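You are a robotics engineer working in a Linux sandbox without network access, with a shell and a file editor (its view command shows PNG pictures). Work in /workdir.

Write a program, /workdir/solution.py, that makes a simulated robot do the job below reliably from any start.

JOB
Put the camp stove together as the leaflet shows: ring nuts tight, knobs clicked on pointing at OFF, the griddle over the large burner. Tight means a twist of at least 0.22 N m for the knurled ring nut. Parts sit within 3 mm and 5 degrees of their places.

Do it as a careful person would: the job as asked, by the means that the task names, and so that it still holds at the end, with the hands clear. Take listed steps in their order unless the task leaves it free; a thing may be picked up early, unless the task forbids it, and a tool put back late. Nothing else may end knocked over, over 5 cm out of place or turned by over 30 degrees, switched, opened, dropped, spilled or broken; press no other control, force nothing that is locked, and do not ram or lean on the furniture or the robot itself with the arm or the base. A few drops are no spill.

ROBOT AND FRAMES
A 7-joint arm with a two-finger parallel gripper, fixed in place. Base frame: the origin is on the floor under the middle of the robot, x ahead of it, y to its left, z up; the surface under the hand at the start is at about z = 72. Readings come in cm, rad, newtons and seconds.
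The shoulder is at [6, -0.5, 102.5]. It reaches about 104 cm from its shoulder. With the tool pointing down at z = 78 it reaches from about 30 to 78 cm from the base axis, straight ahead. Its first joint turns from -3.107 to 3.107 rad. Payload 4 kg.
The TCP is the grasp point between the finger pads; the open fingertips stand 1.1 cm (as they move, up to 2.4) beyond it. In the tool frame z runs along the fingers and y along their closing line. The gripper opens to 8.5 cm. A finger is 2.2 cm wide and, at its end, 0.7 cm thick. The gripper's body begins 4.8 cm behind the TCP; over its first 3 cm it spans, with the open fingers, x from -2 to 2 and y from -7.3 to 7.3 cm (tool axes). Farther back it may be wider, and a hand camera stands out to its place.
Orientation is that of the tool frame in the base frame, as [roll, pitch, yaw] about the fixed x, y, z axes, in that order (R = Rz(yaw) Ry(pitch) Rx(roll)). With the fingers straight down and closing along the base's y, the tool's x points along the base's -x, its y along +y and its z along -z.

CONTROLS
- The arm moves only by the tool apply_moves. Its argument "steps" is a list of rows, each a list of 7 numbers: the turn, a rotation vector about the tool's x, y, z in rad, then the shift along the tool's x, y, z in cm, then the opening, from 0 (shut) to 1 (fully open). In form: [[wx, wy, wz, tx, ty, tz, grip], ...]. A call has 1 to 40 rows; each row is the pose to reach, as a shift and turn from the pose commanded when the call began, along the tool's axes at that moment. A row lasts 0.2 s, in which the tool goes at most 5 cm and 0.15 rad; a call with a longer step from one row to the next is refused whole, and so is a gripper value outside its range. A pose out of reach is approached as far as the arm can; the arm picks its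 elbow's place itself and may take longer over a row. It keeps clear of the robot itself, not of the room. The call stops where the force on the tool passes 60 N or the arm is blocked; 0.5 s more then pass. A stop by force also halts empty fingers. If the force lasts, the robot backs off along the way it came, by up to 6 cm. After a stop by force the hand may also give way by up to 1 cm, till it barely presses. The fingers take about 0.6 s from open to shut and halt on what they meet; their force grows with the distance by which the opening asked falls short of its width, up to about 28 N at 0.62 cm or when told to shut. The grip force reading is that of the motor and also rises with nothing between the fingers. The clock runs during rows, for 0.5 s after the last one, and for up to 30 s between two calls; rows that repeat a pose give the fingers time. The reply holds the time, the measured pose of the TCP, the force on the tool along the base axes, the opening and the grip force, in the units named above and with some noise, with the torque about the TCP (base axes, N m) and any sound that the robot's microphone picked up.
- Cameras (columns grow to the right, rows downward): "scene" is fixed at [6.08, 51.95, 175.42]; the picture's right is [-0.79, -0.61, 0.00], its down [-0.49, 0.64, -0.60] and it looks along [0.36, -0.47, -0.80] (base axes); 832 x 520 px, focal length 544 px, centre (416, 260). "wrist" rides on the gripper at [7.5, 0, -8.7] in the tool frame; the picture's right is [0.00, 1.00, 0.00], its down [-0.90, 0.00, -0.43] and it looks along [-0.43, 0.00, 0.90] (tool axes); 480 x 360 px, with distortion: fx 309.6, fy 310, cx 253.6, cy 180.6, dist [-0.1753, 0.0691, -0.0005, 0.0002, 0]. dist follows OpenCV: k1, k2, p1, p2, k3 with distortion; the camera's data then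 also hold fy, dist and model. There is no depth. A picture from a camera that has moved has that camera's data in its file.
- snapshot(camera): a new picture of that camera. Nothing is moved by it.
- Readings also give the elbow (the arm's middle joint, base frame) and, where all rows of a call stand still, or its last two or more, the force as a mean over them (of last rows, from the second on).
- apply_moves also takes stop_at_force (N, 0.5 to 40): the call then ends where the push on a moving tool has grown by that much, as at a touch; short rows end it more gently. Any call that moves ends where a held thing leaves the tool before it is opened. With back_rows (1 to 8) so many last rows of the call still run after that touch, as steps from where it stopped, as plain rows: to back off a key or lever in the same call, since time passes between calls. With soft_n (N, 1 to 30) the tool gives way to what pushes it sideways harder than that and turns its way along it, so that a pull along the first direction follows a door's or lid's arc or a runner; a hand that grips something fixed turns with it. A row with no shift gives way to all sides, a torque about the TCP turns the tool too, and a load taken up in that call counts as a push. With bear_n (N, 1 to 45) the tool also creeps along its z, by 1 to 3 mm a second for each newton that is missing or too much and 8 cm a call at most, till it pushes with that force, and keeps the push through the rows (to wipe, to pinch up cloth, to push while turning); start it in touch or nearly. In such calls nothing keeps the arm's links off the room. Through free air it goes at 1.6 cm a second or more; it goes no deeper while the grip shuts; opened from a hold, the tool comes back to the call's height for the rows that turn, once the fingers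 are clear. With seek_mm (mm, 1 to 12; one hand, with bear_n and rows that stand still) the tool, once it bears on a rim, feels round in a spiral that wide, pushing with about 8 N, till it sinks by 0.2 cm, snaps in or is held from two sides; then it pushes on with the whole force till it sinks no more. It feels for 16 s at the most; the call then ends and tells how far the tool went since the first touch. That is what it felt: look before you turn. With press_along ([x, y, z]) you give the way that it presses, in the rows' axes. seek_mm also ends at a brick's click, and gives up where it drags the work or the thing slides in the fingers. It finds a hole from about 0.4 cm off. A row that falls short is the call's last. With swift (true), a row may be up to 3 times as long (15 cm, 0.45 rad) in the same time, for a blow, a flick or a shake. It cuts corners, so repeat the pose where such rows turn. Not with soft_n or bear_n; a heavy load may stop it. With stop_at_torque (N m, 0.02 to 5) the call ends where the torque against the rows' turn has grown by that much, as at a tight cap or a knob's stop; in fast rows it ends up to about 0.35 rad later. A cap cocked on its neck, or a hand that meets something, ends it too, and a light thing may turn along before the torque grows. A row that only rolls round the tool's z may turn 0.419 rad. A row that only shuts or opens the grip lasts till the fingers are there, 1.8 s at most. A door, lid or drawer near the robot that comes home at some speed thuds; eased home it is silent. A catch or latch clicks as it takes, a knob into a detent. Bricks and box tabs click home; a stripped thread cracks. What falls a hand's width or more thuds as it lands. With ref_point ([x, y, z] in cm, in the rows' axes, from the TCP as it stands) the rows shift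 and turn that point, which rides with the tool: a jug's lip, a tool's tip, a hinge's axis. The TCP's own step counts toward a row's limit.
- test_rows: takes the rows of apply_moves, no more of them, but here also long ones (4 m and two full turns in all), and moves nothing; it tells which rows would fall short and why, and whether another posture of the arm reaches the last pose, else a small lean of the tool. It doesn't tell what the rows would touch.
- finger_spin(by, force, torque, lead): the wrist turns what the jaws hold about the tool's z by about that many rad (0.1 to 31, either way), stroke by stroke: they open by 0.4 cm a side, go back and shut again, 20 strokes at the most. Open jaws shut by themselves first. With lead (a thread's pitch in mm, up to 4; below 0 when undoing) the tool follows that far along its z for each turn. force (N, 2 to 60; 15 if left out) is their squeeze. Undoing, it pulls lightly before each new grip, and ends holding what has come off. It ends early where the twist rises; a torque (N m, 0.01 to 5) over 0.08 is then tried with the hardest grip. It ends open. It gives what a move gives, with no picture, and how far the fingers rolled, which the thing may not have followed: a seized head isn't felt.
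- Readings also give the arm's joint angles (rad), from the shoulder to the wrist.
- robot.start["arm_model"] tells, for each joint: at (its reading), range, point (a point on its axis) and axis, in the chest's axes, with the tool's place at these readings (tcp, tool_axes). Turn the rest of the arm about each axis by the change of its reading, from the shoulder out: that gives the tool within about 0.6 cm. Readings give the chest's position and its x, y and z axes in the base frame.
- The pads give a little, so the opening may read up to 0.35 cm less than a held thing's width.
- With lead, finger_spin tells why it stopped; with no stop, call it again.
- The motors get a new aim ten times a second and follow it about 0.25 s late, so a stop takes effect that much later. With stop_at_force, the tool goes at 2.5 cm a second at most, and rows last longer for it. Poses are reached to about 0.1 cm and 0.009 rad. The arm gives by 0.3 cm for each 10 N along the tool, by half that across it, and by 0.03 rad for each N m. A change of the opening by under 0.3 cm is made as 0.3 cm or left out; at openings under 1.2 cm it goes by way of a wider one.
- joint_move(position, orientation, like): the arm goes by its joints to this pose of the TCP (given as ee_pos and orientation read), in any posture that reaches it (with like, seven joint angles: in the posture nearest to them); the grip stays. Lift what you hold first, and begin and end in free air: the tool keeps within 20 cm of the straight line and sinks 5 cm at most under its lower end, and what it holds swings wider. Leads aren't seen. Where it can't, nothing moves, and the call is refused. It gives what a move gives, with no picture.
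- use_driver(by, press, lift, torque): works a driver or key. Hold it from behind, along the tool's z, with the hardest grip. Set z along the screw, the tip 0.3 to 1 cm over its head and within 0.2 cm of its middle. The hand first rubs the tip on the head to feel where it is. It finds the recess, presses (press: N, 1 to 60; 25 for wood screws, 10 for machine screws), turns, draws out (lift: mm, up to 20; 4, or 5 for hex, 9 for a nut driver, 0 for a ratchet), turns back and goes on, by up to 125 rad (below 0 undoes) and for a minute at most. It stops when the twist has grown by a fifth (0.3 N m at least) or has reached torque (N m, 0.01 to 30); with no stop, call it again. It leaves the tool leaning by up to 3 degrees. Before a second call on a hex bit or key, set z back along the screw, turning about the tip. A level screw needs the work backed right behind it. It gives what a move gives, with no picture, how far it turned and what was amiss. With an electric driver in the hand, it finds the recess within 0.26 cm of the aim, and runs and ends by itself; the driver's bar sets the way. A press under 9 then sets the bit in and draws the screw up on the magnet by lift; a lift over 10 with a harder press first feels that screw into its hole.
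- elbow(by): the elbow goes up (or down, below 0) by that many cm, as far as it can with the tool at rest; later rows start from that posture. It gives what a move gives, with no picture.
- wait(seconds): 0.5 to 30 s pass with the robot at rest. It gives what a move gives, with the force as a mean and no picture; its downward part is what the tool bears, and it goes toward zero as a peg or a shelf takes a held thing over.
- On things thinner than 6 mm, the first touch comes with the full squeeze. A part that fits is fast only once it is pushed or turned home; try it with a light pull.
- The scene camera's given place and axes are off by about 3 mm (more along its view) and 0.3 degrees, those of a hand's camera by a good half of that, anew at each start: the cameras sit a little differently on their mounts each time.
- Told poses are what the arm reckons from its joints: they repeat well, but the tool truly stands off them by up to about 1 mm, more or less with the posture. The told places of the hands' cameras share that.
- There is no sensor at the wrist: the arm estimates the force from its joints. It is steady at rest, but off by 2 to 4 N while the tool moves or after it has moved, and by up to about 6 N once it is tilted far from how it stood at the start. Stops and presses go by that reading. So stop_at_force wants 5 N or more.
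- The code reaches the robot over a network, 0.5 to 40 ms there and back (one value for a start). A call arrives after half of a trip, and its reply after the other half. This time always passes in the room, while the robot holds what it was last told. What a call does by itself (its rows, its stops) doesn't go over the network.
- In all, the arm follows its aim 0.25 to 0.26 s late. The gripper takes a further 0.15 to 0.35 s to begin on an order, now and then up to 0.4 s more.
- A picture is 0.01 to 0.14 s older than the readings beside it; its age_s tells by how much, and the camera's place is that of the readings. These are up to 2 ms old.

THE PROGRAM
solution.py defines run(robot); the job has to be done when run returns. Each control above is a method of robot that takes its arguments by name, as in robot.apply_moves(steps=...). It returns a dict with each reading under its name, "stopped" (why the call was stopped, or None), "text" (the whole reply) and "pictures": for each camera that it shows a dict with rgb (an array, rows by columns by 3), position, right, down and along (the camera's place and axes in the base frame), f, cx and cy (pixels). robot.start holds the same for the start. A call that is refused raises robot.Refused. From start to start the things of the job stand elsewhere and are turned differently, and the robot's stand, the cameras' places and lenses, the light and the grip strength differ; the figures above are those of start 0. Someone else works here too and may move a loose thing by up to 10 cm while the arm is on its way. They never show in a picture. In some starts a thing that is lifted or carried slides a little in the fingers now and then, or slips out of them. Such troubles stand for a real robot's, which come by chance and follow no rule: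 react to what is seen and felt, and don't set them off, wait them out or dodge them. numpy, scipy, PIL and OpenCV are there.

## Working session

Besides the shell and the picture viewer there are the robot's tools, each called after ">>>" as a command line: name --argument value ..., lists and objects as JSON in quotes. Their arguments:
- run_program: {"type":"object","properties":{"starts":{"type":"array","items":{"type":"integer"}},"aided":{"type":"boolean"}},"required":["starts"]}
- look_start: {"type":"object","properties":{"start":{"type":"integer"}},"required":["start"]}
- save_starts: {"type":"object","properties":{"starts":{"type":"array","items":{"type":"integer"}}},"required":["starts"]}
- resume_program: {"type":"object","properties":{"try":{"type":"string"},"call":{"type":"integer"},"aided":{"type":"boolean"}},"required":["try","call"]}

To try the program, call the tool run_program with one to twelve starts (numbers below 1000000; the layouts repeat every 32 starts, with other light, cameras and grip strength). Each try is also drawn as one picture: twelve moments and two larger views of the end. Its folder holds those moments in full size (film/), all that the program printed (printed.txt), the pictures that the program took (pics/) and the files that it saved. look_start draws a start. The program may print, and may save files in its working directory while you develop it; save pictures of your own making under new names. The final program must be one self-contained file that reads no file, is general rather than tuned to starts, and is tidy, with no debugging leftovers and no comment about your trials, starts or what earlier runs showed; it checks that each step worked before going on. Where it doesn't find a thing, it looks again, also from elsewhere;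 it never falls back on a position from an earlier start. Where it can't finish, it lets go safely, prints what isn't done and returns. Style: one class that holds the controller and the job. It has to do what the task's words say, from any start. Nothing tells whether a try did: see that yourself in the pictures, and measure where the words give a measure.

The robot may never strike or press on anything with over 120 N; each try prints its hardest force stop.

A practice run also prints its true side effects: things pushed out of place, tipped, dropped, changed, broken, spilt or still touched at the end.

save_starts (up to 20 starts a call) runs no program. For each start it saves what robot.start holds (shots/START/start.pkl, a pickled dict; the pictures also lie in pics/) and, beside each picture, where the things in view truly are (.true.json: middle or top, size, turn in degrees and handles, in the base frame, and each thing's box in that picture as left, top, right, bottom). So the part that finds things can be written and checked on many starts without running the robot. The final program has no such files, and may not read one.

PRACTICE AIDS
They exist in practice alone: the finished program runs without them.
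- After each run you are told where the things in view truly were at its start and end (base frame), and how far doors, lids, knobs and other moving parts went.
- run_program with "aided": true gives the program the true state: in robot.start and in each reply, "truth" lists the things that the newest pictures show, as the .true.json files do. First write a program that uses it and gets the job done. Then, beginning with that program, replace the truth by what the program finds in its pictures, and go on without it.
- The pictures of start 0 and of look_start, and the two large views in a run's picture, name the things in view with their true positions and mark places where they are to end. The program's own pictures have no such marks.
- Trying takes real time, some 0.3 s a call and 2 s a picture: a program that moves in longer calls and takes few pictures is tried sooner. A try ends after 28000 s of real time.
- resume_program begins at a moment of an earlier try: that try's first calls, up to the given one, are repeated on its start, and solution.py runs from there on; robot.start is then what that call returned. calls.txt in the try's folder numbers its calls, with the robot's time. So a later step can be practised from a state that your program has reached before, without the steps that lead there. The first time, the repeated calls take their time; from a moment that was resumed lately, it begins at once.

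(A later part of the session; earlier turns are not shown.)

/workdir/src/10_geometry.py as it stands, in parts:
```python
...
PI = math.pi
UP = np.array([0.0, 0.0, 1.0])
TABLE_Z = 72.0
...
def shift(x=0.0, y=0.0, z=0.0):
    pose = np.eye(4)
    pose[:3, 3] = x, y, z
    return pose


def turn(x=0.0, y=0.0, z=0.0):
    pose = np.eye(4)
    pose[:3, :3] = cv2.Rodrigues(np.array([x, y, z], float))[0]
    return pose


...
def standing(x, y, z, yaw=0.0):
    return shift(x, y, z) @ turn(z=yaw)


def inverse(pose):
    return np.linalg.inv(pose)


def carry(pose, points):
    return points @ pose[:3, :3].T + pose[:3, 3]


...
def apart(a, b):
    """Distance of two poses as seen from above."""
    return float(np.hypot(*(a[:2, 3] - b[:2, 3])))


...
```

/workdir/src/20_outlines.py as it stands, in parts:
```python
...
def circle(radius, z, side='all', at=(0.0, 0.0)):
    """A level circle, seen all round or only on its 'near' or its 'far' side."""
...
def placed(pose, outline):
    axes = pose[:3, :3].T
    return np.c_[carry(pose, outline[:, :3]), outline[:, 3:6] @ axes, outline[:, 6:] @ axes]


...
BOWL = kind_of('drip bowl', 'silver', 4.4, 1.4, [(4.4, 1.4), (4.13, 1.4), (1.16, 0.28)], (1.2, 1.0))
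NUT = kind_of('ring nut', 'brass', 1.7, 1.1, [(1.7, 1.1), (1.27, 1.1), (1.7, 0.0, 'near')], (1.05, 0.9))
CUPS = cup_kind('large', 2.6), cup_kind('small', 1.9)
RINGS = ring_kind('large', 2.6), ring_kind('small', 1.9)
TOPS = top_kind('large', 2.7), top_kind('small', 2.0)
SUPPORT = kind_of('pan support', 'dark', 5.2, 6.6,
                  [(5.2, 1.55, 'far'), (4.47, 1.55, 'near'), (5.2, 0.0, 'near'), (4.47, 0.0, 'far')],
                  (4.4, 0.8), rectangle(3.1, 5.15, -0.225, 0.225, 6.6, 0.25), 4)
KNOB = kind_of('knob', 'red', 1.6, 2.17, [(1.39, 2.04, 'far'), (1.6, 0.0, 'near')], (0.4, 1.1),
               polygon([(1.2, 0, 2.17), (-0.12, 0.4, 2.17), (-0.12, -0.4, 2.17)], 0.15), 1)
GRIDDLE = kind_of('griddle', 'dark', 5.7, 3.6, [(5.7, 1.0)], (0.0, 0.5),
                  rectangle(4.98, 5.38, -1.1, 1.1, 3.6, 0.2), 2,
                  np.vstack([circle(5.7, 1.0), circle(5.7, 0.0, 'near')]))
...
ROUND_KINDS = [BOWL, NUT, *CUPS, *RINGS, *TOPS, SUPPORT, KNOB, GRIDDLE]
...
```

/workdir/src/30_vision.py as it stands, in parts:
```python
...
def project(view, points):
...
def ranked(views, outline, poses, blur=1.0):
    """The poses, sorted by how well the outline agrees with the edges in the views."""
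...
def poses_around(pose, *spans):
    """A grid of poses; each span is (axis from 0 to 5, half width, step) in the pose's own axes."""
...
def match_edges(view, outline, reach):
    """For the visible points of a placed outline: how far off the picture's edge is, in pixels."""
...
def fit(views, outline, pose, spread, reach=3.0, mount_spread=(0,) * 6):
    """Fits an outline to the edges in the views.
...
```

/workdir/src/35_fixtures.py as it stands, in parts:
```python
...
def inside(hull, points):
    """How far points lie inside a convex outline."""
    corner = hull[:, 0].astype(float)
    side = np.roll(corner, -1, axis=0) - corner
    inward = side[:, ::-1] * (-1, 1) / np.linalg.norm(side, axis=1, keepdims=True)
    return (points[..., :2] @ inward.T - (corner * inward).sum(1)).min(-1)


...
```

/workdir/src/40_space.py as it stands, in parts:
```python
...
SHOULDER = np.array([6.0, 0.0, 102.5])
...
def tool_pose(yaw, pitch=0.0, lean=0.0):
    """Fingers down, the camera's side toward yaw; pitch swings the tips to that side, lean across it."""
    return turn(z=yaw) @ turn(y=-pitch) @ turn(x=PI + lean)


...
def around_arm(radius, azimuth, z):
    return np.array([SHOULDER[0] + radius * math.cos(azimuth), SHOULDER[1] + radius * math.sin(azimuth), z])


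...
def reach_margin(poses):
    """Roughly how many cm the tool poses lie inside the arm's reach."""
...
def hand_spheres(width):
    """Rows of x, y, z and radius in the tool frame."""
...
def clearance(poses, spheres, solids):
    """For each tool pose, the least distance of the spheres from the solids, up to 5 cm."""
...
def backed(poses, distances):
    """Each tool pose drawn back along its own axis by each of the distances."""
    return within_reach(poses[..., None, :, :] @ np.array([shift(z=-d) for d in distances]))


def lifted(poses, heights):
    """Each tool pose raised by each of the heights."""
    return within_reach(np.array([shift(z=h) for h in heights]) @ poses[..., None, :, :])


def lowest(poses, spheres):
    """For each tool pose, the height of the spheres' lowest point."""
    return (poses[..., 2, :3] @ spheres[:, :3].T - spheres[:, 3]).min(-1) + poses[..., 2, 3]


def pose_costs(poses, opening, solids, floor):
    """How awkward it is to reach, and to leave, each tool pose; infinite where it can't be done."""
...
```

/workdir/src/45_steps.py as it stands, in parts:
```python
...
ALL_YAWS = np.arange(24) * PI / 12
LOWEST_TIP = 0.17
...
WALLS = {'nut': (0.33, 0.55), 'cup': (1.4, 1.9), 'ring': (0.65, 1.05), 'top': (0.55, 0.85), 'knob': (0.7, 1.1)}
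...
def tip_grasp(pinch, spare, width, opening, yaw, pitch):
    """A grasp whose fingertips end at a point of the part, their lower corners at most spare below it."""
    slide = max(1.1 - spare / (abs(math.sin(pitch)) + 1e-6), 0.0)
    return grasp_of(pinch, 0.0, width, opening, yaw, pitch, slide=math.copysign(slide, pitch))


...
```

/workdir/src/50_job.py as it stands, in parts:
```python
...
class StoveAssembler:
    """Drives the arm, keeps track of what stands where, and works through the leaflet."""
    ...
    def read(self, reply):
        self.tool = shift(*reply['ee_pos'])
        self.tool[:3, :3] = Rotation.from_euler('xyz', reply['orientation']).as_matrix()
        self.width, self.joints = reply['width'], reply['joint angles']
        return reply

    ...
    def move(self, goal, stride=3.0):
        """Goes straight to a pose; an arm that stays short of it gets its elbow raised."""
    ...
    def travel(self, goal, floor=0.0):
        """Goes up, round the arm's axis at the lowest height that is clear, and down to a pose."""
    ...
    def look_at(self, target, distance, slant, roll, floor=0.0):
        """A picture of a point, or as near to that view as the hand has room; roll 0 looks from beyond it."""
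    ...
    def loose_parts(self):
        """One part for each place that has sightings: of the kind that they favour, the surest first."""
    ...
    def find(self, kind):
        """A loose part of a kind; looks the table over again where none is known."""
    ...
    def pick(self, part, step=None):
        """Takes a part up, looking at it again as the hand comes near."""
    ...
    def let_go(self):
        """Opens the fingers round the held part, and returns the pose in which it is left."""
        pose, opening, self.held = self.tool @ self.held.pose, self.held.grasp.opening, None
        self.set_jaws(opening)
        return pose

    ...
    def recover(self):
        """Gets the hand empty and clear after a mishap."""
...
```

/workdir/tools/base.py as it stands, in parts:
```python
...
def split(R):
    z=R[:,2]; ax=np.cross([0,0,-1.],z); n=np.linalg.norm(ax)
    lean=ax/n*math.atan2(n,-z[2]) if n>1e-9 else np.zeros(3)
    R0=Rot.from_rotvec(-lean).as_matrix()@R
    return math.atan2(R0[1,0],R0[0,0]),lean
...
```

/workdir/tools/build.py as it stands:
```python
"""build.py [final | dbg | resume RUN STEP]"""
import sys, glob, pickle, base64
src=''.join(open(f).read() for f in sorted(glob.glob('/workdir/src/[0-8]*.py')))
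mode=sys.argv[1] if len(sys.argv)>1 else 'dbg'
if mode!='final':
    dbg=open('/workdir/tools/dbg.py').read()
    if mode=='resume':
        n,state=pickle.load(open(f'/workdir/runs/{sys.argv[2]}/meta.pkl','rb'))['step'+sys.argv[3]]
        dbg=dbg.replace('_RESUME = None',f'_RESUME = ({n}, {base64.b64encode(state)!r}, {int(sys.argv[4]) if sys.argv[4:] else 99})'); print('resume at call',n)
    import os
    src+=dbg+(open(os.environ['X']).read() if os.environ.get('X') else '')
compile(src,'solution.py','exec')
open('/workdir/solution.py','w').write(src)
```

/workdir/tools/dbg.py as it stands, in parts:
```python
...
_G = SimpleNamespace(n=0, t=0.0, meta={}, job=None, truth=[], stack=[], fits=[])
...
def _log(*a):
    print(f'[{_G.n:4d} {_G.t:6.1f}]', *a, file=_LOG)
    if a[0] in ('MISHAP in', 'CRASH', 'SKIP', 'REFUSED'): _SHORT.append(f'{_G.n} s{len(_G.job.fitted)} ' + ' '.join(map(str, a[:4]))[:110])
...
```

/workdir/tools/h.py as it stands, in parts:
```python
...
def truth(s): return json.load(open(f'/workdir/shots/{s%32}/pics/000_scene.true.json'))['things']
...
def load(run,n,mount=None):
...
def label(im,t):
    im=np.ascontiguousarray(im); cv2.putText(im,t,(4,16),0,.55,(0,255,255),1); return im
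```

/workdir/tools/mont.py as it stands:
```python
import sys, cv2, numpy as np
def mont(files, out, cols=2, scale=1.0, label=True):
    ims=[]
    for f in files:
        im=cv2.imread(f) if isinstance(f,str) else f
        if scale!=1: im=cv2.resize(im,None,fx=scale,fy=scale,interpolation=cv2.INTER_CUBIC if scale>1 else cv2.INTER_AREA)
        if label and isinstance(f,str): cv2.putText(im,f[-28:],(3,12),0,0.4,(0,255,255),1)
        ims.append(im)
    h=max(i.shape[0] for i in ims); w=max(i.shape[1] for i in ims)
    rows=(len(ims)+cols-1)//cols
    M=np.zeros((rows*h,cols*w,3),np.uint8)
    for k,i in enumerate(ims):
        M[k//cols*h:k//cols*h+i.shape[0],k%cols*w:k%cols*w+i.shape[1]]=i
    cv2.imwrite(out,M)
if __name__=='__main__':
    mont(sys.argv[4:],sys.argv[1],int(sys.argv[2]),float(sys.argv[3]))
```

```bash
cd /workdir; cat > tools/x_drop.py <<'E'

def _drop(self, kind, mode, rng):
    """Picks a part and lets it fall: tilted onto a free spot, or upright onto the stove or another part."""
    global grasps_for
    normal = grasps_for
    self.failed = []; self.lost = None
    part = self.find(kind)
    if mode in (170, 100):
        low = WALLS[kind.family][0]; w = 2.92 if kind is KNOB else 2 * kind.radius
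        G = []
        for yaw, p in itertools.product(ALL_YAWS, np.radians(np.arange(30, 75, 5) if mode > 100 else (35, 45, 55))):
            g = tip_grasp((0, 0, low), low - LOWEST_TIP, w, 2 * kind.radius + 1.4, yaw, p); g.cost = -4 * p; g.p = p; G.append(g)
        grasps_for = lambda part: G
    try: self.pick(part)
    finally: grasps_for = normal
    g = self.held.grasp
    solids = self.solids()
    if mode in (170, 100):
        spots = [shift(*around_arm(r, a, TABLE_Z)) for r in np.arange(44, 73, 4) for a in np.arange(-1.3, 1.31, 0.08)]
        spots = sorted((s for s in spots if inside(self.table, s[:3, 3]) > 12), key=lambda s: -clearance(s, np.array([[0, 0, 1, 6.0]]), solids))[:12]
        best = None
        for back in np.radians(np.arange(min(mode - math.degrees(g.p), 75), 10, -5)):
            P = np.array([s @ tool_pose(y, -back) for s in spots for y in ALL_YAWS])
            sp = np.vstack([hand_spheres(g.opening), [[*carry(self.held.pose, UP * kind.height / 2), kind.radius]]])
            P[:, 2, 3] += TABLE_Z + 1.0 - lowest(P, sp)
            c = pose_costs(P, g.opening, solids, TABLE_Z) + [0.02 * apart(p, self.tool) for p in P] + 0.5 * np.maximum(4 - reach_margin(P), 0)
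            if c.min() < 3.5: best = P[c.argmin()]; break
        self.travel(lifted(best, [5.0])[0]); self.move(best, 1.0)
    else:
        if mode == 'stove': at = self.stove @ shift(rng.uniform(-14, 14), rng.uniform(-9, 9), 6.0)
        else:
            others = [p for p in self.loose_parts() if 40 < np.hypot(*(p.pose[:3, 3] - SHOULDER)[:2]) < 70]
            o = others[rng.integers(len(others))]; a = rng.uniform(0, 7); d = rng.uniform(0.5, 1.0) * (o.kind.radius + 0.6 * kind.radius)
            at = o.pose @ shift(d * math.cos(a), d * math.sin(a), 9.0)
        P = np.array([at @ turn(z=y) @ inverse(self.held.pose) for y in ALL_YAWS])
        self.travel(P[pose_costs(P, g.opening, solids, TABLE_Z).argmin()])
    place = self.let_go()[:3, 3]; self.move(backed(self.aim, [5.0])[0], 2.0)
    return place
def _nearest(kind, place):
    key = {'ring nut': 'nut'}.get(kind.name, kind.name)
    return min((t for t in _G.truth if key in t['name']), key=lambda t: np.hypot(*(np.array(t['centre'][:2]) - place[:2])), default=None)
E
cat > tools/x_data.py <<'E'
def _fp2(self, step):
    rng = np.random.default_rng(int(abs(self.stove[0, 3]) * 10))
    for kind in (CUPS[0], CUPS[1], RINGS[0], RINGS[1], TOPS[0], TOPS[1], KNOB, KNOB, NUT, BOWL, SUPPORT, GRIDDLE):
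        try:
            mode = [170, 170, 100, 100, 'stove', 'part'][rng.integers(6)] if kind.family in WALLS else ['stove', 'part'][rng.integers(2)]
            place = _drop(self, kind, mode, rng)
            self.opening = 8.5; ns = []; ts = []
            for slant, roll in ((0.0, 0.0), (0.45, -1.6), (0.45, 1.6), (0.35, PI)):
                self.look_at(np.r_[place[:2], TABLE_Z + 2], 30.0, slant, roll, 90.0); ns.append(_G.n); ts.append(_nearest(kind, place))
            t = min(filter(None, ts), key=lambda t: np.hypot(*(np.array(t['centre'][:2]) - place[:2])), default=None)
            if t and kind.family in WALLS:
                for roll in (-1.3, 1.3): self.look_at(np.array(t['centre']), 17.0, 0.75, roll, 86.0); ns.append(_G.n)
            _log('DATA', repr(dict(kind=kind.name, mode=mode, place=place.round(1).tolist(), views=ns, truth=t and (t['centre'], t['tilt'], t['yaw']))))
            self.sightings = []
            for t in _G.robot_all():
                k = next((k for k in ROUND_KINDS if k.name in t['name'] or k is NUT and 'nut' in t['name']), None)
                if k: self.sightings.append(SimpleNamespace(kind=k, weight=5.0, pose=standing(*t['centre'][:2], max(72, t['centre'][2] - k.height / 2), math.radians(t['yaw'])), tilt=t['tilt']))
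            _G.done = getattr(_G, 'done', []) + [p for p in self.sightings if p.tilt > 3 or p.pose[2, 3] > 72.2]
            self.fitted = [p for p in self.sightings if p.tilt > 3 or p.pose[2, 3] > 72.2]
            self.sightings = [p for p in self.sightings if not any(p is q for q in self.fitted)]
        except (RuntimeError, TypeError, AttributeError) as e:
            _log('FAILED', kind.name, e); self.recover()
    raise RuntimeError('experiment over')
StoveAssembler.fit_part = _fp2
_seen = {}
def _all():
    out = []
    for n in sorted((k for k in _G.meta if isinstance(k, int)), reverse=True):
        for t in _G.meta[n]['truth']:
            count = sum(o['name'] == t['name'] for o in out)
            twice = any(w in t['name'] for w in ('bowl', 'nut', 'knob', 'support'))
            if count < 1 + twice and not any(o['name'] == t['name'] and math.dist(o['centre'], t['centre']) < 2 for o in out): out.append(t)
    return out
_G.robot_all = _all
E
cat tools/x_drop.py tools/x_data.py > tmp/x.py; X=tmp/x.py python3 tools/build.py dbg
```

```text
(no output)
```

>>> run_program --starts '[12,13,15,2,4]' --aided true

```text
start 12: the program ran to its end; ended at 705 s after 345 calls; force stops 0; side effects: none; picture: runs/024_start12/film.png
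truly, at the start (base frame, cm): camp stove body middle [48.3, 15.9, 75.9], turned -90.0 degrees; drip bowl middle [69.0, -6.0, 72.7], turned -62.0 degrees; large burner cup middle [34.1, -27.4, 73.2], turned -14.0 degrees; large flame ring middle [44.2, -18.9, 72.7], turned 64.0 degrees; large burner top middle [42.7, 62.4, 72.6], turned 100.0 degrees; pan support middle [61.4, 39.9, 75.3], turned -72.0 degrees; drip bowl middle [60.5, -28.5, 72.7], turned -152.0 degrees; small burner cup middle [32.8, -2.5, 73.2], turned -116.0 degrees; small flame ring middle [57.9, -15.2, 72.7], turned -5.0 degrees; small burner top middle [46.5, -5.9, 72.6], turned 92.0 degrees; pan support middle [65.7, 57.5, 75.3], turned 117.0 degrees; short wind shield middle [66.7, 25.0, 78.0], turned -101.0 degrees; short wind shield middle [64.0, 10.5, 78.0], turned -101.0 degrees; long wind shield middle [69.5, 17.0, 78.0], turned -101.0 degrees; pitta griddle middle [39.3, 41.2, 73.8], turned 172.0 degrees; knurled ring nut middle [37.0, -10.6, 72.5], turned -32.0 degrees
truly, at the end (base frame, cm): camp stove body middle [48.3, 15.9, 75.9], turned -90.0 degrees; drip bowl middle [67.8, -7.8, 72.7], turned -48.0 degrees; large burner cup middle [39.5, -36.4, 73.2], turned -35.0 degrees; large flame ring middle [44.5, 3.4, 78.7], turned 32.0 degrees; large burner top middle [48.3, 53.8, 72.6], turned 6.0 degrees; pan support middle [43.0, 11.0, 80.3], turned -120.0 degrees; drip bowl middle [60.7, -28.2, 72.7], turned -151.0 degrees; small burner cup middle [63.2, -12.1, 73.7], turned -125.0 degrees; small flame ring middle [54.0, -21.5, 72.7], turned 133.0 degrees; small burner top middle [49.9, -8.2, 72.6], turned 153.0 degrees; pan support middle [65.7, 57.5, 75.3], turned 117.0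 degrees; short wind shield middle [66.7, 25.0, 78.0], turned -101.0 degrees; short wind shield middle [64.0, 10.5, 78.0], turned -101.0 degrees; long wind shield middle [69.5, 17.0, 78.0], turned -101.0 degrees; pitta griddle middle [54.8, -33.1, 74.6], turned 150.0 degrees; knurled ring nut middle [45.5, -27.5, 72.5], turned -31.0 degrees
Stopped, because experiment over. Not fitted: drip bowl, drip bowl, ring nut, ring nut, large burner cup, small burner cup, large flame ring, small flame ring, large burner top, small burner top, pan support, pan support, knob, knob, griddle, short wind shield, short wind shield, long wind shield
fitted 8, 0 notes

start 13: the program ran to its end; ended at 737 s after 359 calls; force stops 0; side effects: none; picture: runs/024_start13/film.png
truly, at the start (base frame, cm): camp stove body middle [44.6, 0.0, 75.9], turned -90.0 degrees; drip bowl middle [64.1, -19.4, 72.7], turned -101.0 degrees; large burner cup middle [28.5, -36.5, 73.2], turned 10.0 degrees; large flame ring middle [37.5, -37.1, 72.7], turned -32.0 degrees; large burner top middle [28.5, 18.9, 72.6], turned 179.0 degrees; pan support middle [53.8, 25.3, 75.3], turned -84.0 degrees; drip bowl middle [62.2, -37.5, 72.7], turned 44.0 degrees; small burner cup middle [29.2, -0.1, 73.2], turned -153.0 degrees; small flame ring middle [49.5, -35.0, 72.7], turned -54.0 degrees; small burner top middle [29.8, -19.8, 72.6], turned 113.0 degrees; pan support middle [71.9, 29.5, 75.3], turned -24.0 degrees; short wind shield middle [61.7, 9.2, 78.0], turned -82.0 degrees; short wind shield middle [63.7, -5.5, 78.0], turned -82.0 degrees; long wind shield middle [66.9, 2.4, 78.0], turned -82.0 degrees; pitta griddle middle [40.2, 22.6, 73.8], turned 88.0 degrees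; knurled ring nut middle [40.5, -24.0, 72.5], turned -100.0 degrees
truly, at the end (base frame, cm): camp stove body middle [44.6, 0.0, 75.9], turned -90.0 degrees; drip bowl middle [37.9, 4.7, 78.7], turned -102.0 degrees; large burner cup middle [38.8, 50.5, 73.2], turned -16.0 degrees; large flame ring middle [34.7, -42.8, 72.7], turned 90.0 degrees; large burner top middle [41.0, -2.4, 77.6], turned 90.0 degrees; pan support middle [43.7, -23.5, 76.5], turned -176.0 degrees; drip bowl middle [62.2, -37.5, 72.7], turned 44.0 degrees; small burner cup middle [42.6, -18.4, 73.2], turned 179.0 degrees; small flame ring middle [51.4, 24.5, 72.7], turned -149.0 degrees; small burner top middle [35.1, -7.1, 77.6], turned 79.0 degrees; pan support middle [71.9, 29.5, 75.3], turned -24.0 degrees; short wind shield middle [61.7, 9.2, 78.0], turned -82.0 degrees; short wind shield middle [63.7, -5.5, 78.0], turned -82.0 degrees; long wind shield middle [66.9, 2.4, 78.0], turned -82.0 degrees; pitta griddle middle [48.5, -8.1, 80.9], turned 3.0 degrees; knurled ring nut middle [38.3, -29.9, 72.5], turned -180.0 degrees
Stopped, because experiment over. Not fitted: drip bowl, drip bowl, ring nut, ring nut, large burner cup, small burner cup, large flame ring, small flame ring, large burner top, small burner top, pan support, pan support, knob, knob, griddle, short wind shield, short wind shield, long wind shield
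fitted 9, 0 notes

start 15: the program ran to its end; ended at 658 s after 310 calls; force stops 0; side effects: none; picture: runs/024_start15/film.png
truly, at the start (base frame, cm): camp stove body middle [45.3, 10.0, 75.9], turned 82.0 degrees; drip bowl middle [67.7, -14.8, 72.7], turned -102.0 degrees; large burner cup middle [57.0, -42.0, 73.2], turned -14.0 degrees; large flame ring middle [45.0, -22.7, 72.7], turned -88.0 degrees; large burner top middle [37.2, 45.1, 72.6], turned -155.0 degrees; pan support middle [67.1, 34.8, 75.3], turned -97.0 degrees; drip bowl middle [66.8, -27.8, 72.7], turned -22.0 degrees; small burner cup middle [38.5, -29.8, 73.2], turned 81.0 degrees; small flame ring middle [67.1, -5.3, 72.7], turned 5.0 degrees; small burner top middle [56.1, -25.3, 72.6], turned -134.0 degrees; pan support middle [73.1, 52.1, 75.3], turned 14.0 degrees; short wind shield middle [62.9, 19.9, 78.0], turned -89.0 degrees; short wind shield middle [63.1, 5.1, 78.0], turned -89.0 degrees; long wind shield middle [67.2, 12.5, 78.0], turned -89.0 degrees; pitta griddle middle [46.2, 33.7, 73.8], turned -91.0 degrees; knurled ring nut middle [46.5, -12.5, 72.5], turned 143.0 degrees
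truly, at the end (base frame, cm): camp stove body middle [45.3, 10.0, 75.9], turned 81.0 degrees; drip bowl middle [67.6, -15.0, 72.7], turned -102.0 degrees; large burner cup middle [44.5, -46.1, 73.2], turned -147.0 degrees; large flame ring middle [42.5, 53.9, 72.7], turned -50.0 degrees; large burner top middle [42.1, -24.5, 72.6], turned -159.0 degrees; pan support middle [37.4, 4.5, 82.4], turned -116.0 degrees; drip bowl middle [66.8, -27.8, 72.7], turned -22.0 degrees; small burner cup middle [55.3, -41.4, 73.7], turned 135.0 degrees; small flame ring middle [51.8, -8.9, 72.7], turned -175.0 degrees; small burner top middle [50.7, 49.7, 72.6], turned -19.0 degrees; pan support middle [73.1, 52.1, 75.3], turned 14.0 degrees; short wind shield middle [62.9, 19.9, 78.0], turned -89.0 degrees; short wind shield middle [63.1, 5.1, 78.0], turned -89.0 degrees; long wind shield middle [67.2, 12.5, 78.0], turned -89.0 degrees; pitta griddle middle [53.2, 3.0, 79.3], turned -173.0 degrees; knurled ring nut middle [68.7, -15.9, 72.8], turned -155.0 degrees
Stopped, because experiment over. Not fitted: drip bowl, drip bowl, ring nut, ring nut, large burner cup, small burner cup, large flame ring, small flame ring, large burner top, small burner top, pan support, pan support, knob, knob, griddle, short wind shield, short wind shield, long wind shield
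262 s4 MISHAP in pick : a move was stopped: stopped in row 5: the held thing left the tool; the commanded pose is now
fitted 6, 1 notes

start 2: the program ran to its end; ended at 598 s after 286 calls; force stops 0; side effects: stove crown0 on the floor; picture: runs/024_start2/film.png
truly, at the start (base frame, cm): camp stove body middle [34.4, 36.0, 75.9], turned -44.0 degrees; drip bowl middle [65.5, 28.8, 72.7], turned -35.0 degrees; large burner cup middle [40.2, 8.4, 73.2], turned -83.0 degrees; large flame ring middle [53.1, 0.0, 72.7], turned -100.0 degrees; large burner top middle [-0.8, 63.4, 72.6], turned 141.0 degrees; pan support middle [27.4, 65.5, 75.3], turned -51.0 degrees; drip bowl middle [72.7, 12.8, 72.7], turned 126.0 degrees; small burner cup middle [59.5, 21.5, 73.2], turned 132.0 degrees; small flame ring middle [57.3, 9.0, 72.7], turned -17.0 degrees; small burner top middle [46.2, 19.1, 72.6], turned -70.0 degrees; pan support middle [10.7, 76.4, 75.3], turned -118.0 degrees; short wind shield middle [43.6, 49.3, 78.0], turned -46.0 degrees; short wind shield middle [53.9, 38.7, 78.0], turned -46.0 degrees; long wind shield middle [51.7, 47.0, 78.0], turned -46.0 degrees; pitta griddle middle [12.7, 53.3, 73.8], turned -33.0 degrees; knurled ring nut middle [49.3, 13.5, 72.5], turned 46.0 degrees
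truly, at the end (base frame, cm): camp stove body middle [34.4, 36.0, 75.9], turned -44.0 degrees; drip bowl middle [40.7, 26.3, 78.8], turned 17.0 degrees; large burner top middle [43.2, 14.9, 72.6], turned -51.0 degrees; drip bowl middle [72.7, 12.8, 72.7], turned 126.0 degrees; small burner cup middle [52.3, 16.2, 73.2], turned 140.0 degrees; small flame ring middle [49.7, 20.5, 73.4], turned 110.0 degrees; small burner top middle [46.0, 19.4, 72.6], turned -76.0 degrees; pan support middle [10.7, 76.4, 75.3], turned -118.0 degrees; short wind shield middle [43.6, 49.3, 78.0], turned -46.0 degrees; short wind shield middle [53.9, 38.7, 78.0], turned -46.0 degrees; long wind shield middle [51.7, 47.0, 78.0], turned -46.0 degrees; pitta griddle middle [38.7, 38.4, 80.0], turned -117.0 degrees; knurled ring nut middle [49.3, 13.5, 72.5], turned 46.0 degrees; control knob middle [63.7, 1.3, 73.1], turned -63.0 degrees; knurled ring nut middle [51.9, 22.4, 72.5], turned -55.0 degrees; control knob middle [50.3, 3.4, 73.1], turned -108.0 degrees
Stopped, because experiment over. Not fitted: drip bowl, drip bowl, ring nut, ring nut, large burner cup, small burner cup, large flame ring, small flame ring, large burner top, small burner top, pan support, pan support, knob, knob, griddle, short wind shield, short wind shield, long wind shield
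72 s0 MISHAP in pick/confirm : the small burner cup is not where it was
148 s3 MISHAP in pick/plan : there is no way to take the small burner top
150 s3 MISHAP in pick/plan : there is no way to take the small burner top
217 s3 MISHAP in pick/plan : there is no way to take the ring nut
fitted 4, 4 notes

start 4: the program ran to its end; ended at 660 s after 311 calls; force stops 0; side effects: none; picture: runs/024_start4/film.png
truly, at the start (base frame, cm): camp stove body middle [42.1, 42.1, 75.9], turned -45.0 degrees; drip bowl middle [75.9, 1.3, 72.7], turned 97.0 degrees; large burner cup middle [36.3, 27.4, 73.2], turned 140.0 degrees; large flame ring middle [55.6, 9.7, 72.7], turned -115.0 degrees; large burner top middle [12.2, 71.9, 72.6], turned 90.0 degrees; pan support middle [56.9, 67.3, 75.3], turned -128.0 degrees; drip bowl middle [81.8, 20.8, 72.7], turned 5.0 degrees; small burner cup middle [67.7, 43.0, 73.2], turned -79.0 degrees; small flame ring middle [57.6, 20.7, 72.7], turned -70.0 degrees; small burner top middle [66.7, 34.6, 72.6], turned 146.0 degrees; pan support middle [48.3, 81.1, 75.3], turned 85.0 degrees; short wind shield middle [46.1, 59.1, 78.0], turned -45.0 degrees; short wind shield middle [56.6, 48.7, 78.0], turned -45.0 degrees; long wind shield middle [54.3, 56.9, 78.0], turned -45.0 degrees; pitta griddle middle [26.7, 65.9, 73.8], turned 62.0 degrees; knurled ring nut middle [49.5, 19.6, 72.5], turned 78.0 degrees
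truly, at the end (base frame, cm): camp stove body middle [42.1, 42.1, 75.9], turned -45.0 degrees; drip bowl middle [51.1, 38.0, 79.5], turned 89.0 degrees; large burner cup middle [36.3, 27.4, 73.2], turned 140.0 degrees; large flame ring middle [65.0, 8.2, 73.8], turned -103.0 degrees; large burner top middle [22.3, 53.3, 72.6], turned -92.0 degrees; pan support middle [60.9, 28.4, 75.3], turned -130.0 degrees; drip bowl middle [81.8, 20.8, 72.7], turned 5.0 degrees; small burner cup middle [61.2, 27.4, 73.2], turned 117.0 degrees; small flame ring middle [73.6, 27.1, 72.7], turned 169.0 degrees; small burner top middle [59.4, 15.7, 72.6], turned 1.0 degrees; pan support middle [48.3, 81.1, 75.3], turned 85.0 degrees; short wind shield middle [46.1, 59.1, 78.0], turned -45.0 degrees; short wind shield middle [56.6, 48.7, 78.0], turned -45.0 degrees; long wind shield middle [54.3, 56.9, 78.0], turned -45.0 degrees; pitta griddle middle [41.7, 45.8, 80.3], turned 42.0 degrees; knurled ring nut middle [54.1, 17.6, 72.5], turned -90.0 degrees
Stopped, because experiment over. Not fitted: drip bowl, drip bowl, ring nut, ring nut, large burner cup, small burner cup, large flame ring, small flame ring, large burner top, small burner top, pan support, pan support, knob, knob, griddle, short wind shield, short wind shield, long wind shield
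41 s0 MISHAP in pick/plan : there is no way to take the large burner cup
43 s0 MISHAP in pick/plan : there is no way to take the large burner cup
218 s4 MISHAP in pick : the fingers did not close on the knob
fitted 6, 3 notes
```

```bash
cd /workdir; cat > tools/data.py <<'E'
exec(open('/workdir/tools/h.py').read())
import ast
def cases(prefix='024'):
    out=[]
    for f in sorted(glob.glob(f'/workdir/runs/{prefix}*/log.txt')):
        run=f.split('/')[-2]
        for l in open(f):
            if ' DATA ' in l:
                d=ast.literal_eval(l.split(' DATA ')[1]); d['run']=run; out.append(SimpleNamespace(**d))
    return out
E
cat > tmp/g.py <<'E'
exec(open('/workdir/tools/data.py').read())
ims=[]
C=cases()
for i,c in enumerate(C):
    if not c.truth: print(i,c.run[-3:],c.kind,c.mode,None); continue
    print(i,c.run[-2:],c.kind[:14],c.mode,'z',c.truth[0][2],'tilt',c.truth[1],'d %.0f'%math.dist(c.place[:2],c.truth[0][:2]),end=' | ')
for i,c in sorted(enumerate(C),key=lambda e:e[1].kind):
    if c.truth and len(c.views)>4 and c.truth[1]>25:
        v=load(c.run,c.views[-1]); u=project(v,np.array(c.truth[0])).round().astype(int)
        im=cv2.copyMakeBorder(v.raw[...,::-1],60,60,60,60,0)[u[1]:u[1]+120,u[0]:u[0]+120]
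        im=cv2.resize(im,None,fx=2.2,fy=2.2,interpolation=cv2.INTER_CUBIC); im=np.clip((im/255.)**0.7*255,0,255).astype(np.uint8)
        ims.append(label(im,f'{i} {c.kind[:1]} {c.kind.split()[-1]} {c.truth[1]}'))
mont(ims,'/workdir/tmp/a.png',7,1)
E
python3 tmp/g.py
```

```text
0 12 large burner c 100 z 73.2 tilt 0 d 2 | 1 12 small burner c part z 73.7 tilt 75 d 10 | 2 12 large flame ri stove z 78.7 tilt 33 d 0 | 3 12 small flame ri 170 z 72.7 tilt 180 d 7 | 4 12 large burner t 170 z 72.6 tilt 180 d 5 | 5 12 small burner t 100 z 72.6 tilt 180 d 3 | 6 t12 knob 170 None
7 t12 knob 100 None
8 12 ring nut 170 z 72.5 tilt 180 d 1 | 9 12 pan support stove z 80.3 tilt 0 d 1 | 10 12 griddle part z 74.6 tilt 8 d 0 | 11 13 large burner c 170 z 73.2 tilt 180 d 1 | 12 13 small burner c part z 74.2 tilt 137 d 5 | 13 13 large flame ri 170 z 72.7 tilt 180 d 7 | 14 13 small flame ri part z 72.7 tilt 0 d 6 | 15 13 large burner t stove z 77.6 tilt 0 d 1 | 16 13 small burner t stove z 77.6 tilt 0 d 0 | 17 t13 knob 100 None
18 t13 knob stove None
19 13 ring nut 170 z 72.5 tilt 180 d 3 | 20 13 drip bowl stove z 78.7 tilt 16 d 0 | 21 13 pan support part z 76.5 tilt 15 d 2 | 22 13 griddle stove z 80.9 tilt 3 d 0 | 23 15 large burner c 170 z 73.2 tilt 0 d 11 | 24 15 small burner c 100 z 73.7 tilt 75 d 0 | 25 15 large flame ri 170 z 72.7 tilt 0 d 10 | 26 15 small flame ri part z 72.7 tilt 180 d 5 | 27 15 large burner t 170 z 72.6 tilt 180 d 3 | 28 t15 knob stove None
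29 15 ring nut part z 72.8 tilt 180 d 5 | 30 15 pan support stove z 82.4 tilt 9 d 1 | 31 15 griddle stove z 79.3 tilt 6 d 0 | 32 t2 large burner c 170 z 73.2 tilt 0 d 10 | 33 t2 large flame ri 100 z 74.6 tilt 90 d 1 | 34 t2 small flame ri part z 73.4 tilt 159 d 3 | 35 t2 large burner t part z 72.6 tilt 180 d 4 | 36 rt2 knob part None
37 rt2 knob 100 None
38 t2 drip bowl stove z 78.8 tilt 18 d 0 | 39 t2 pan support part z 75.3 tilt 0 d 2 | 40 t2 griddle stove z 80.0 tilt 13 d 1 | 41 t4 small burner c 170 z 73.2 tilt 0 d 6 | 42 t4 large flame ri 100 z 73.8 tilt 37 d 3 | 43 t4 small flame ri part z 72.7 tilt 180 d 9 | 44 t4 large burner t 170 z 72.6 tilt 180 d 3 | 45 t4 small burner t 170 z 72.6 tilt 180 d 4 | 46 rt4 knob part None
47 t4 ring nut 170 z 72.5 tilt 0 d 8 | 48 t4 drip bowl stove z 79.5 tilt 29 d 1 | 49 t4 pan support part z 75.3 tilt 0 d 5 | 50 t4 griddle stove z 80.3 tilt 17 d 1 | 
```

View /workdir/tmp/a.png

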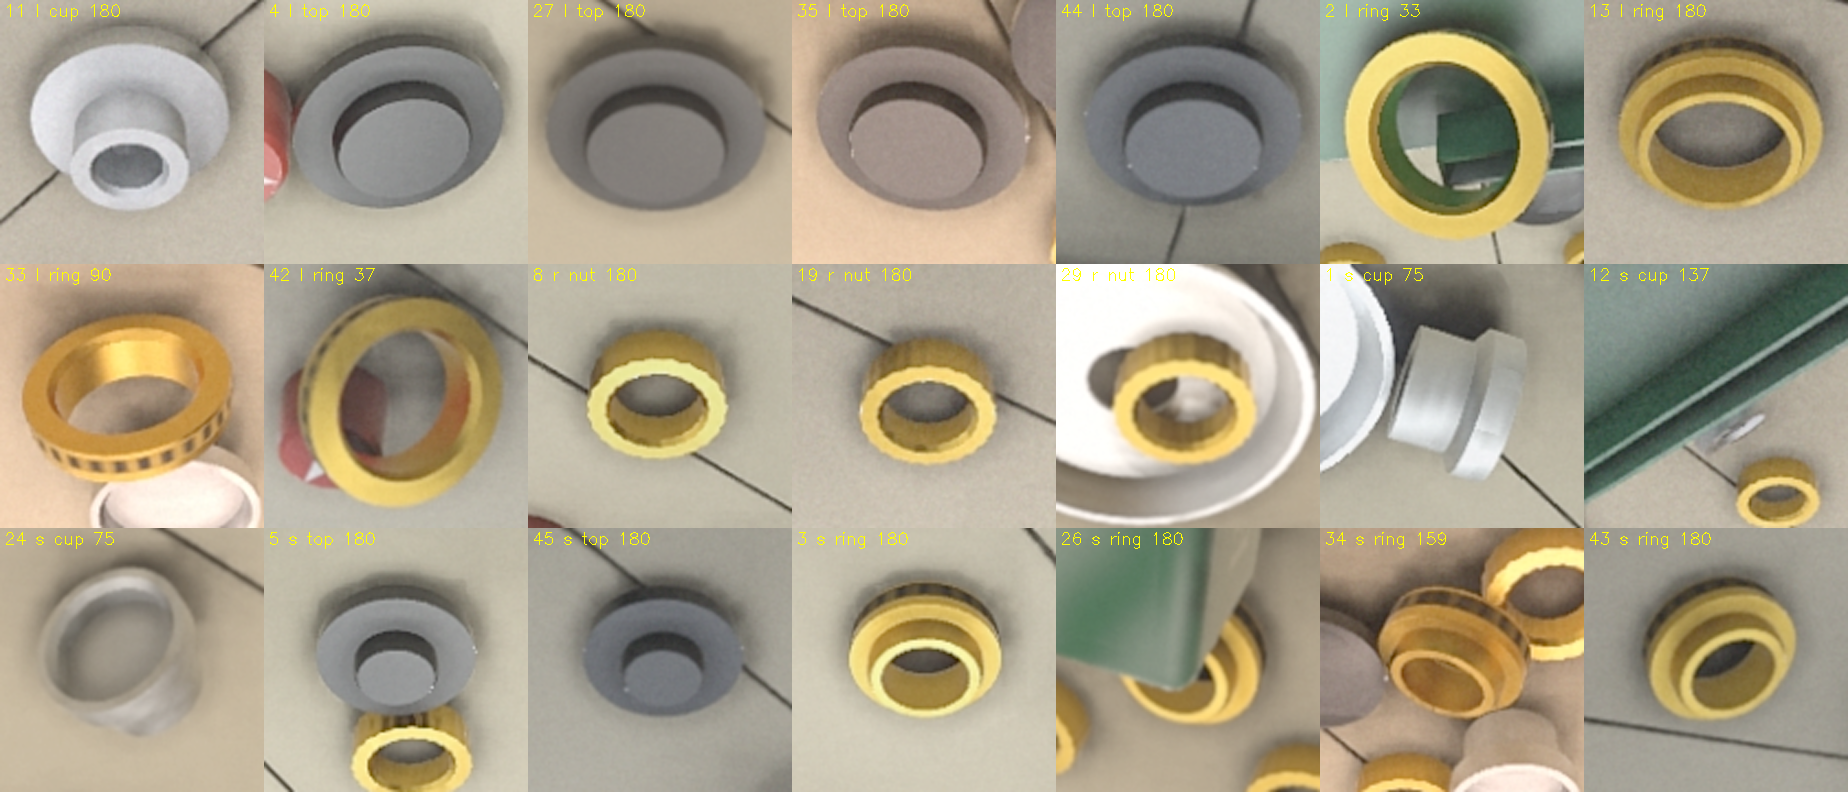

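```bash
cd /workdir; cat > tmp/g.py <<'E'
exec(open('/workdir/tools/data.py').read())
C=cases()
def score(views,pose,o):
    s=[]
    for v in views:
        m=match_edges(v,placed(pose,o),1.5)
        if m is not None: s+=list(m.trust/(1+(m.gap/0.45)**2))
    return np.mean(s) if s else 0
for i,zb in ((11,1.4),(27,.5),(4,.5),(45,.5),(13,.6),(43,.6),(3,.6),(19,0)):
    c=C[i]; k=KINDS[c.kind]; V=[load(c.run,n) for n in c.views]
    pose=shift(*c.truth[0][:2],72+k.height)@turn(x=PI)
    def under(r,z): o=circle(r,z); o[:,8]=-1; return o
    o=under(k.radius,zb)
    pose=fit(V,o,ranked(V,o,poses_around(pose,(0,.3,.05),(1,.3,.05)))[0],(1,1,0,0,0,0)).pose
    R=np.arange(.4,k.radius+.2,.04); Z=np.arange(-.2,k.height+.2,.08)
    S=np.array([[score(V,pose,under(r,z)) for r in R] for z in Z])
    pk=np.argwhere((S==ndimage.maximum_filter(S,5))&(S>.3))
    print(c.kind,sorted([(round(float(S[a,b]),2),round(float(R[b]),2),round(float(Z[a]),2)) for a,b in pk],reverse=True)[:6])
E
python3 tmp/g.py
```

```text
large burner cup [(0.64, 2.6, 1.64), (0.61, 1.44, -0.04), (0.61, 0.96, -0.04)]
large burner top [(0.6, 2.68, 0.6), (0.5, 1.64, -0.04), (0.36, 1.84, 0.2), (0.34, 2.76, 1.0), (0.33, 1.68, 0.6)]
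large burner top [(0.61, 1.64, -0.04), (0.57, 2.72, 0.6), (0.42, 1.84, 0.12)]
small burner top [(0.54, 2.0, 0.6), (0.48, 0.92, -0.04), (0.34, 2.08, 1.0), (0.33, 1.12, 0.2), (0.33, 1.04, 0.52)]
large flame ring [(0.65, 1.76, -0.04), (0.6, 2.6, 0.52), (0.49, 2.04, -0.04), (0.45, 2.16, 0.52), (0.42, 1.84, 1.32), (0.37, 2.68, 1.24)]
small flame ring [(0.61, 1.04, -0.04), (0.59, 1.92, 0.6), (0.46, 1.36, -0.04), (0.41, 1.44, 0.52), (0.38, 2.08, 1.08), (0.37, 1.56, 0.12)]
small flame ring [(0.59, 1.92, 0.6), (0.57, 1.04, -0.04), (0.45, 1.36, -0.04), (0.44, 1.44, 0.52), (0.38, 2.04, 1.08), (0.35, 1.52, 0.12)]
ring nut [(0.64, 1.72, 0.04), (0.57, 1.24, -0.04), (0.31, 1.76, 0.52)]
```

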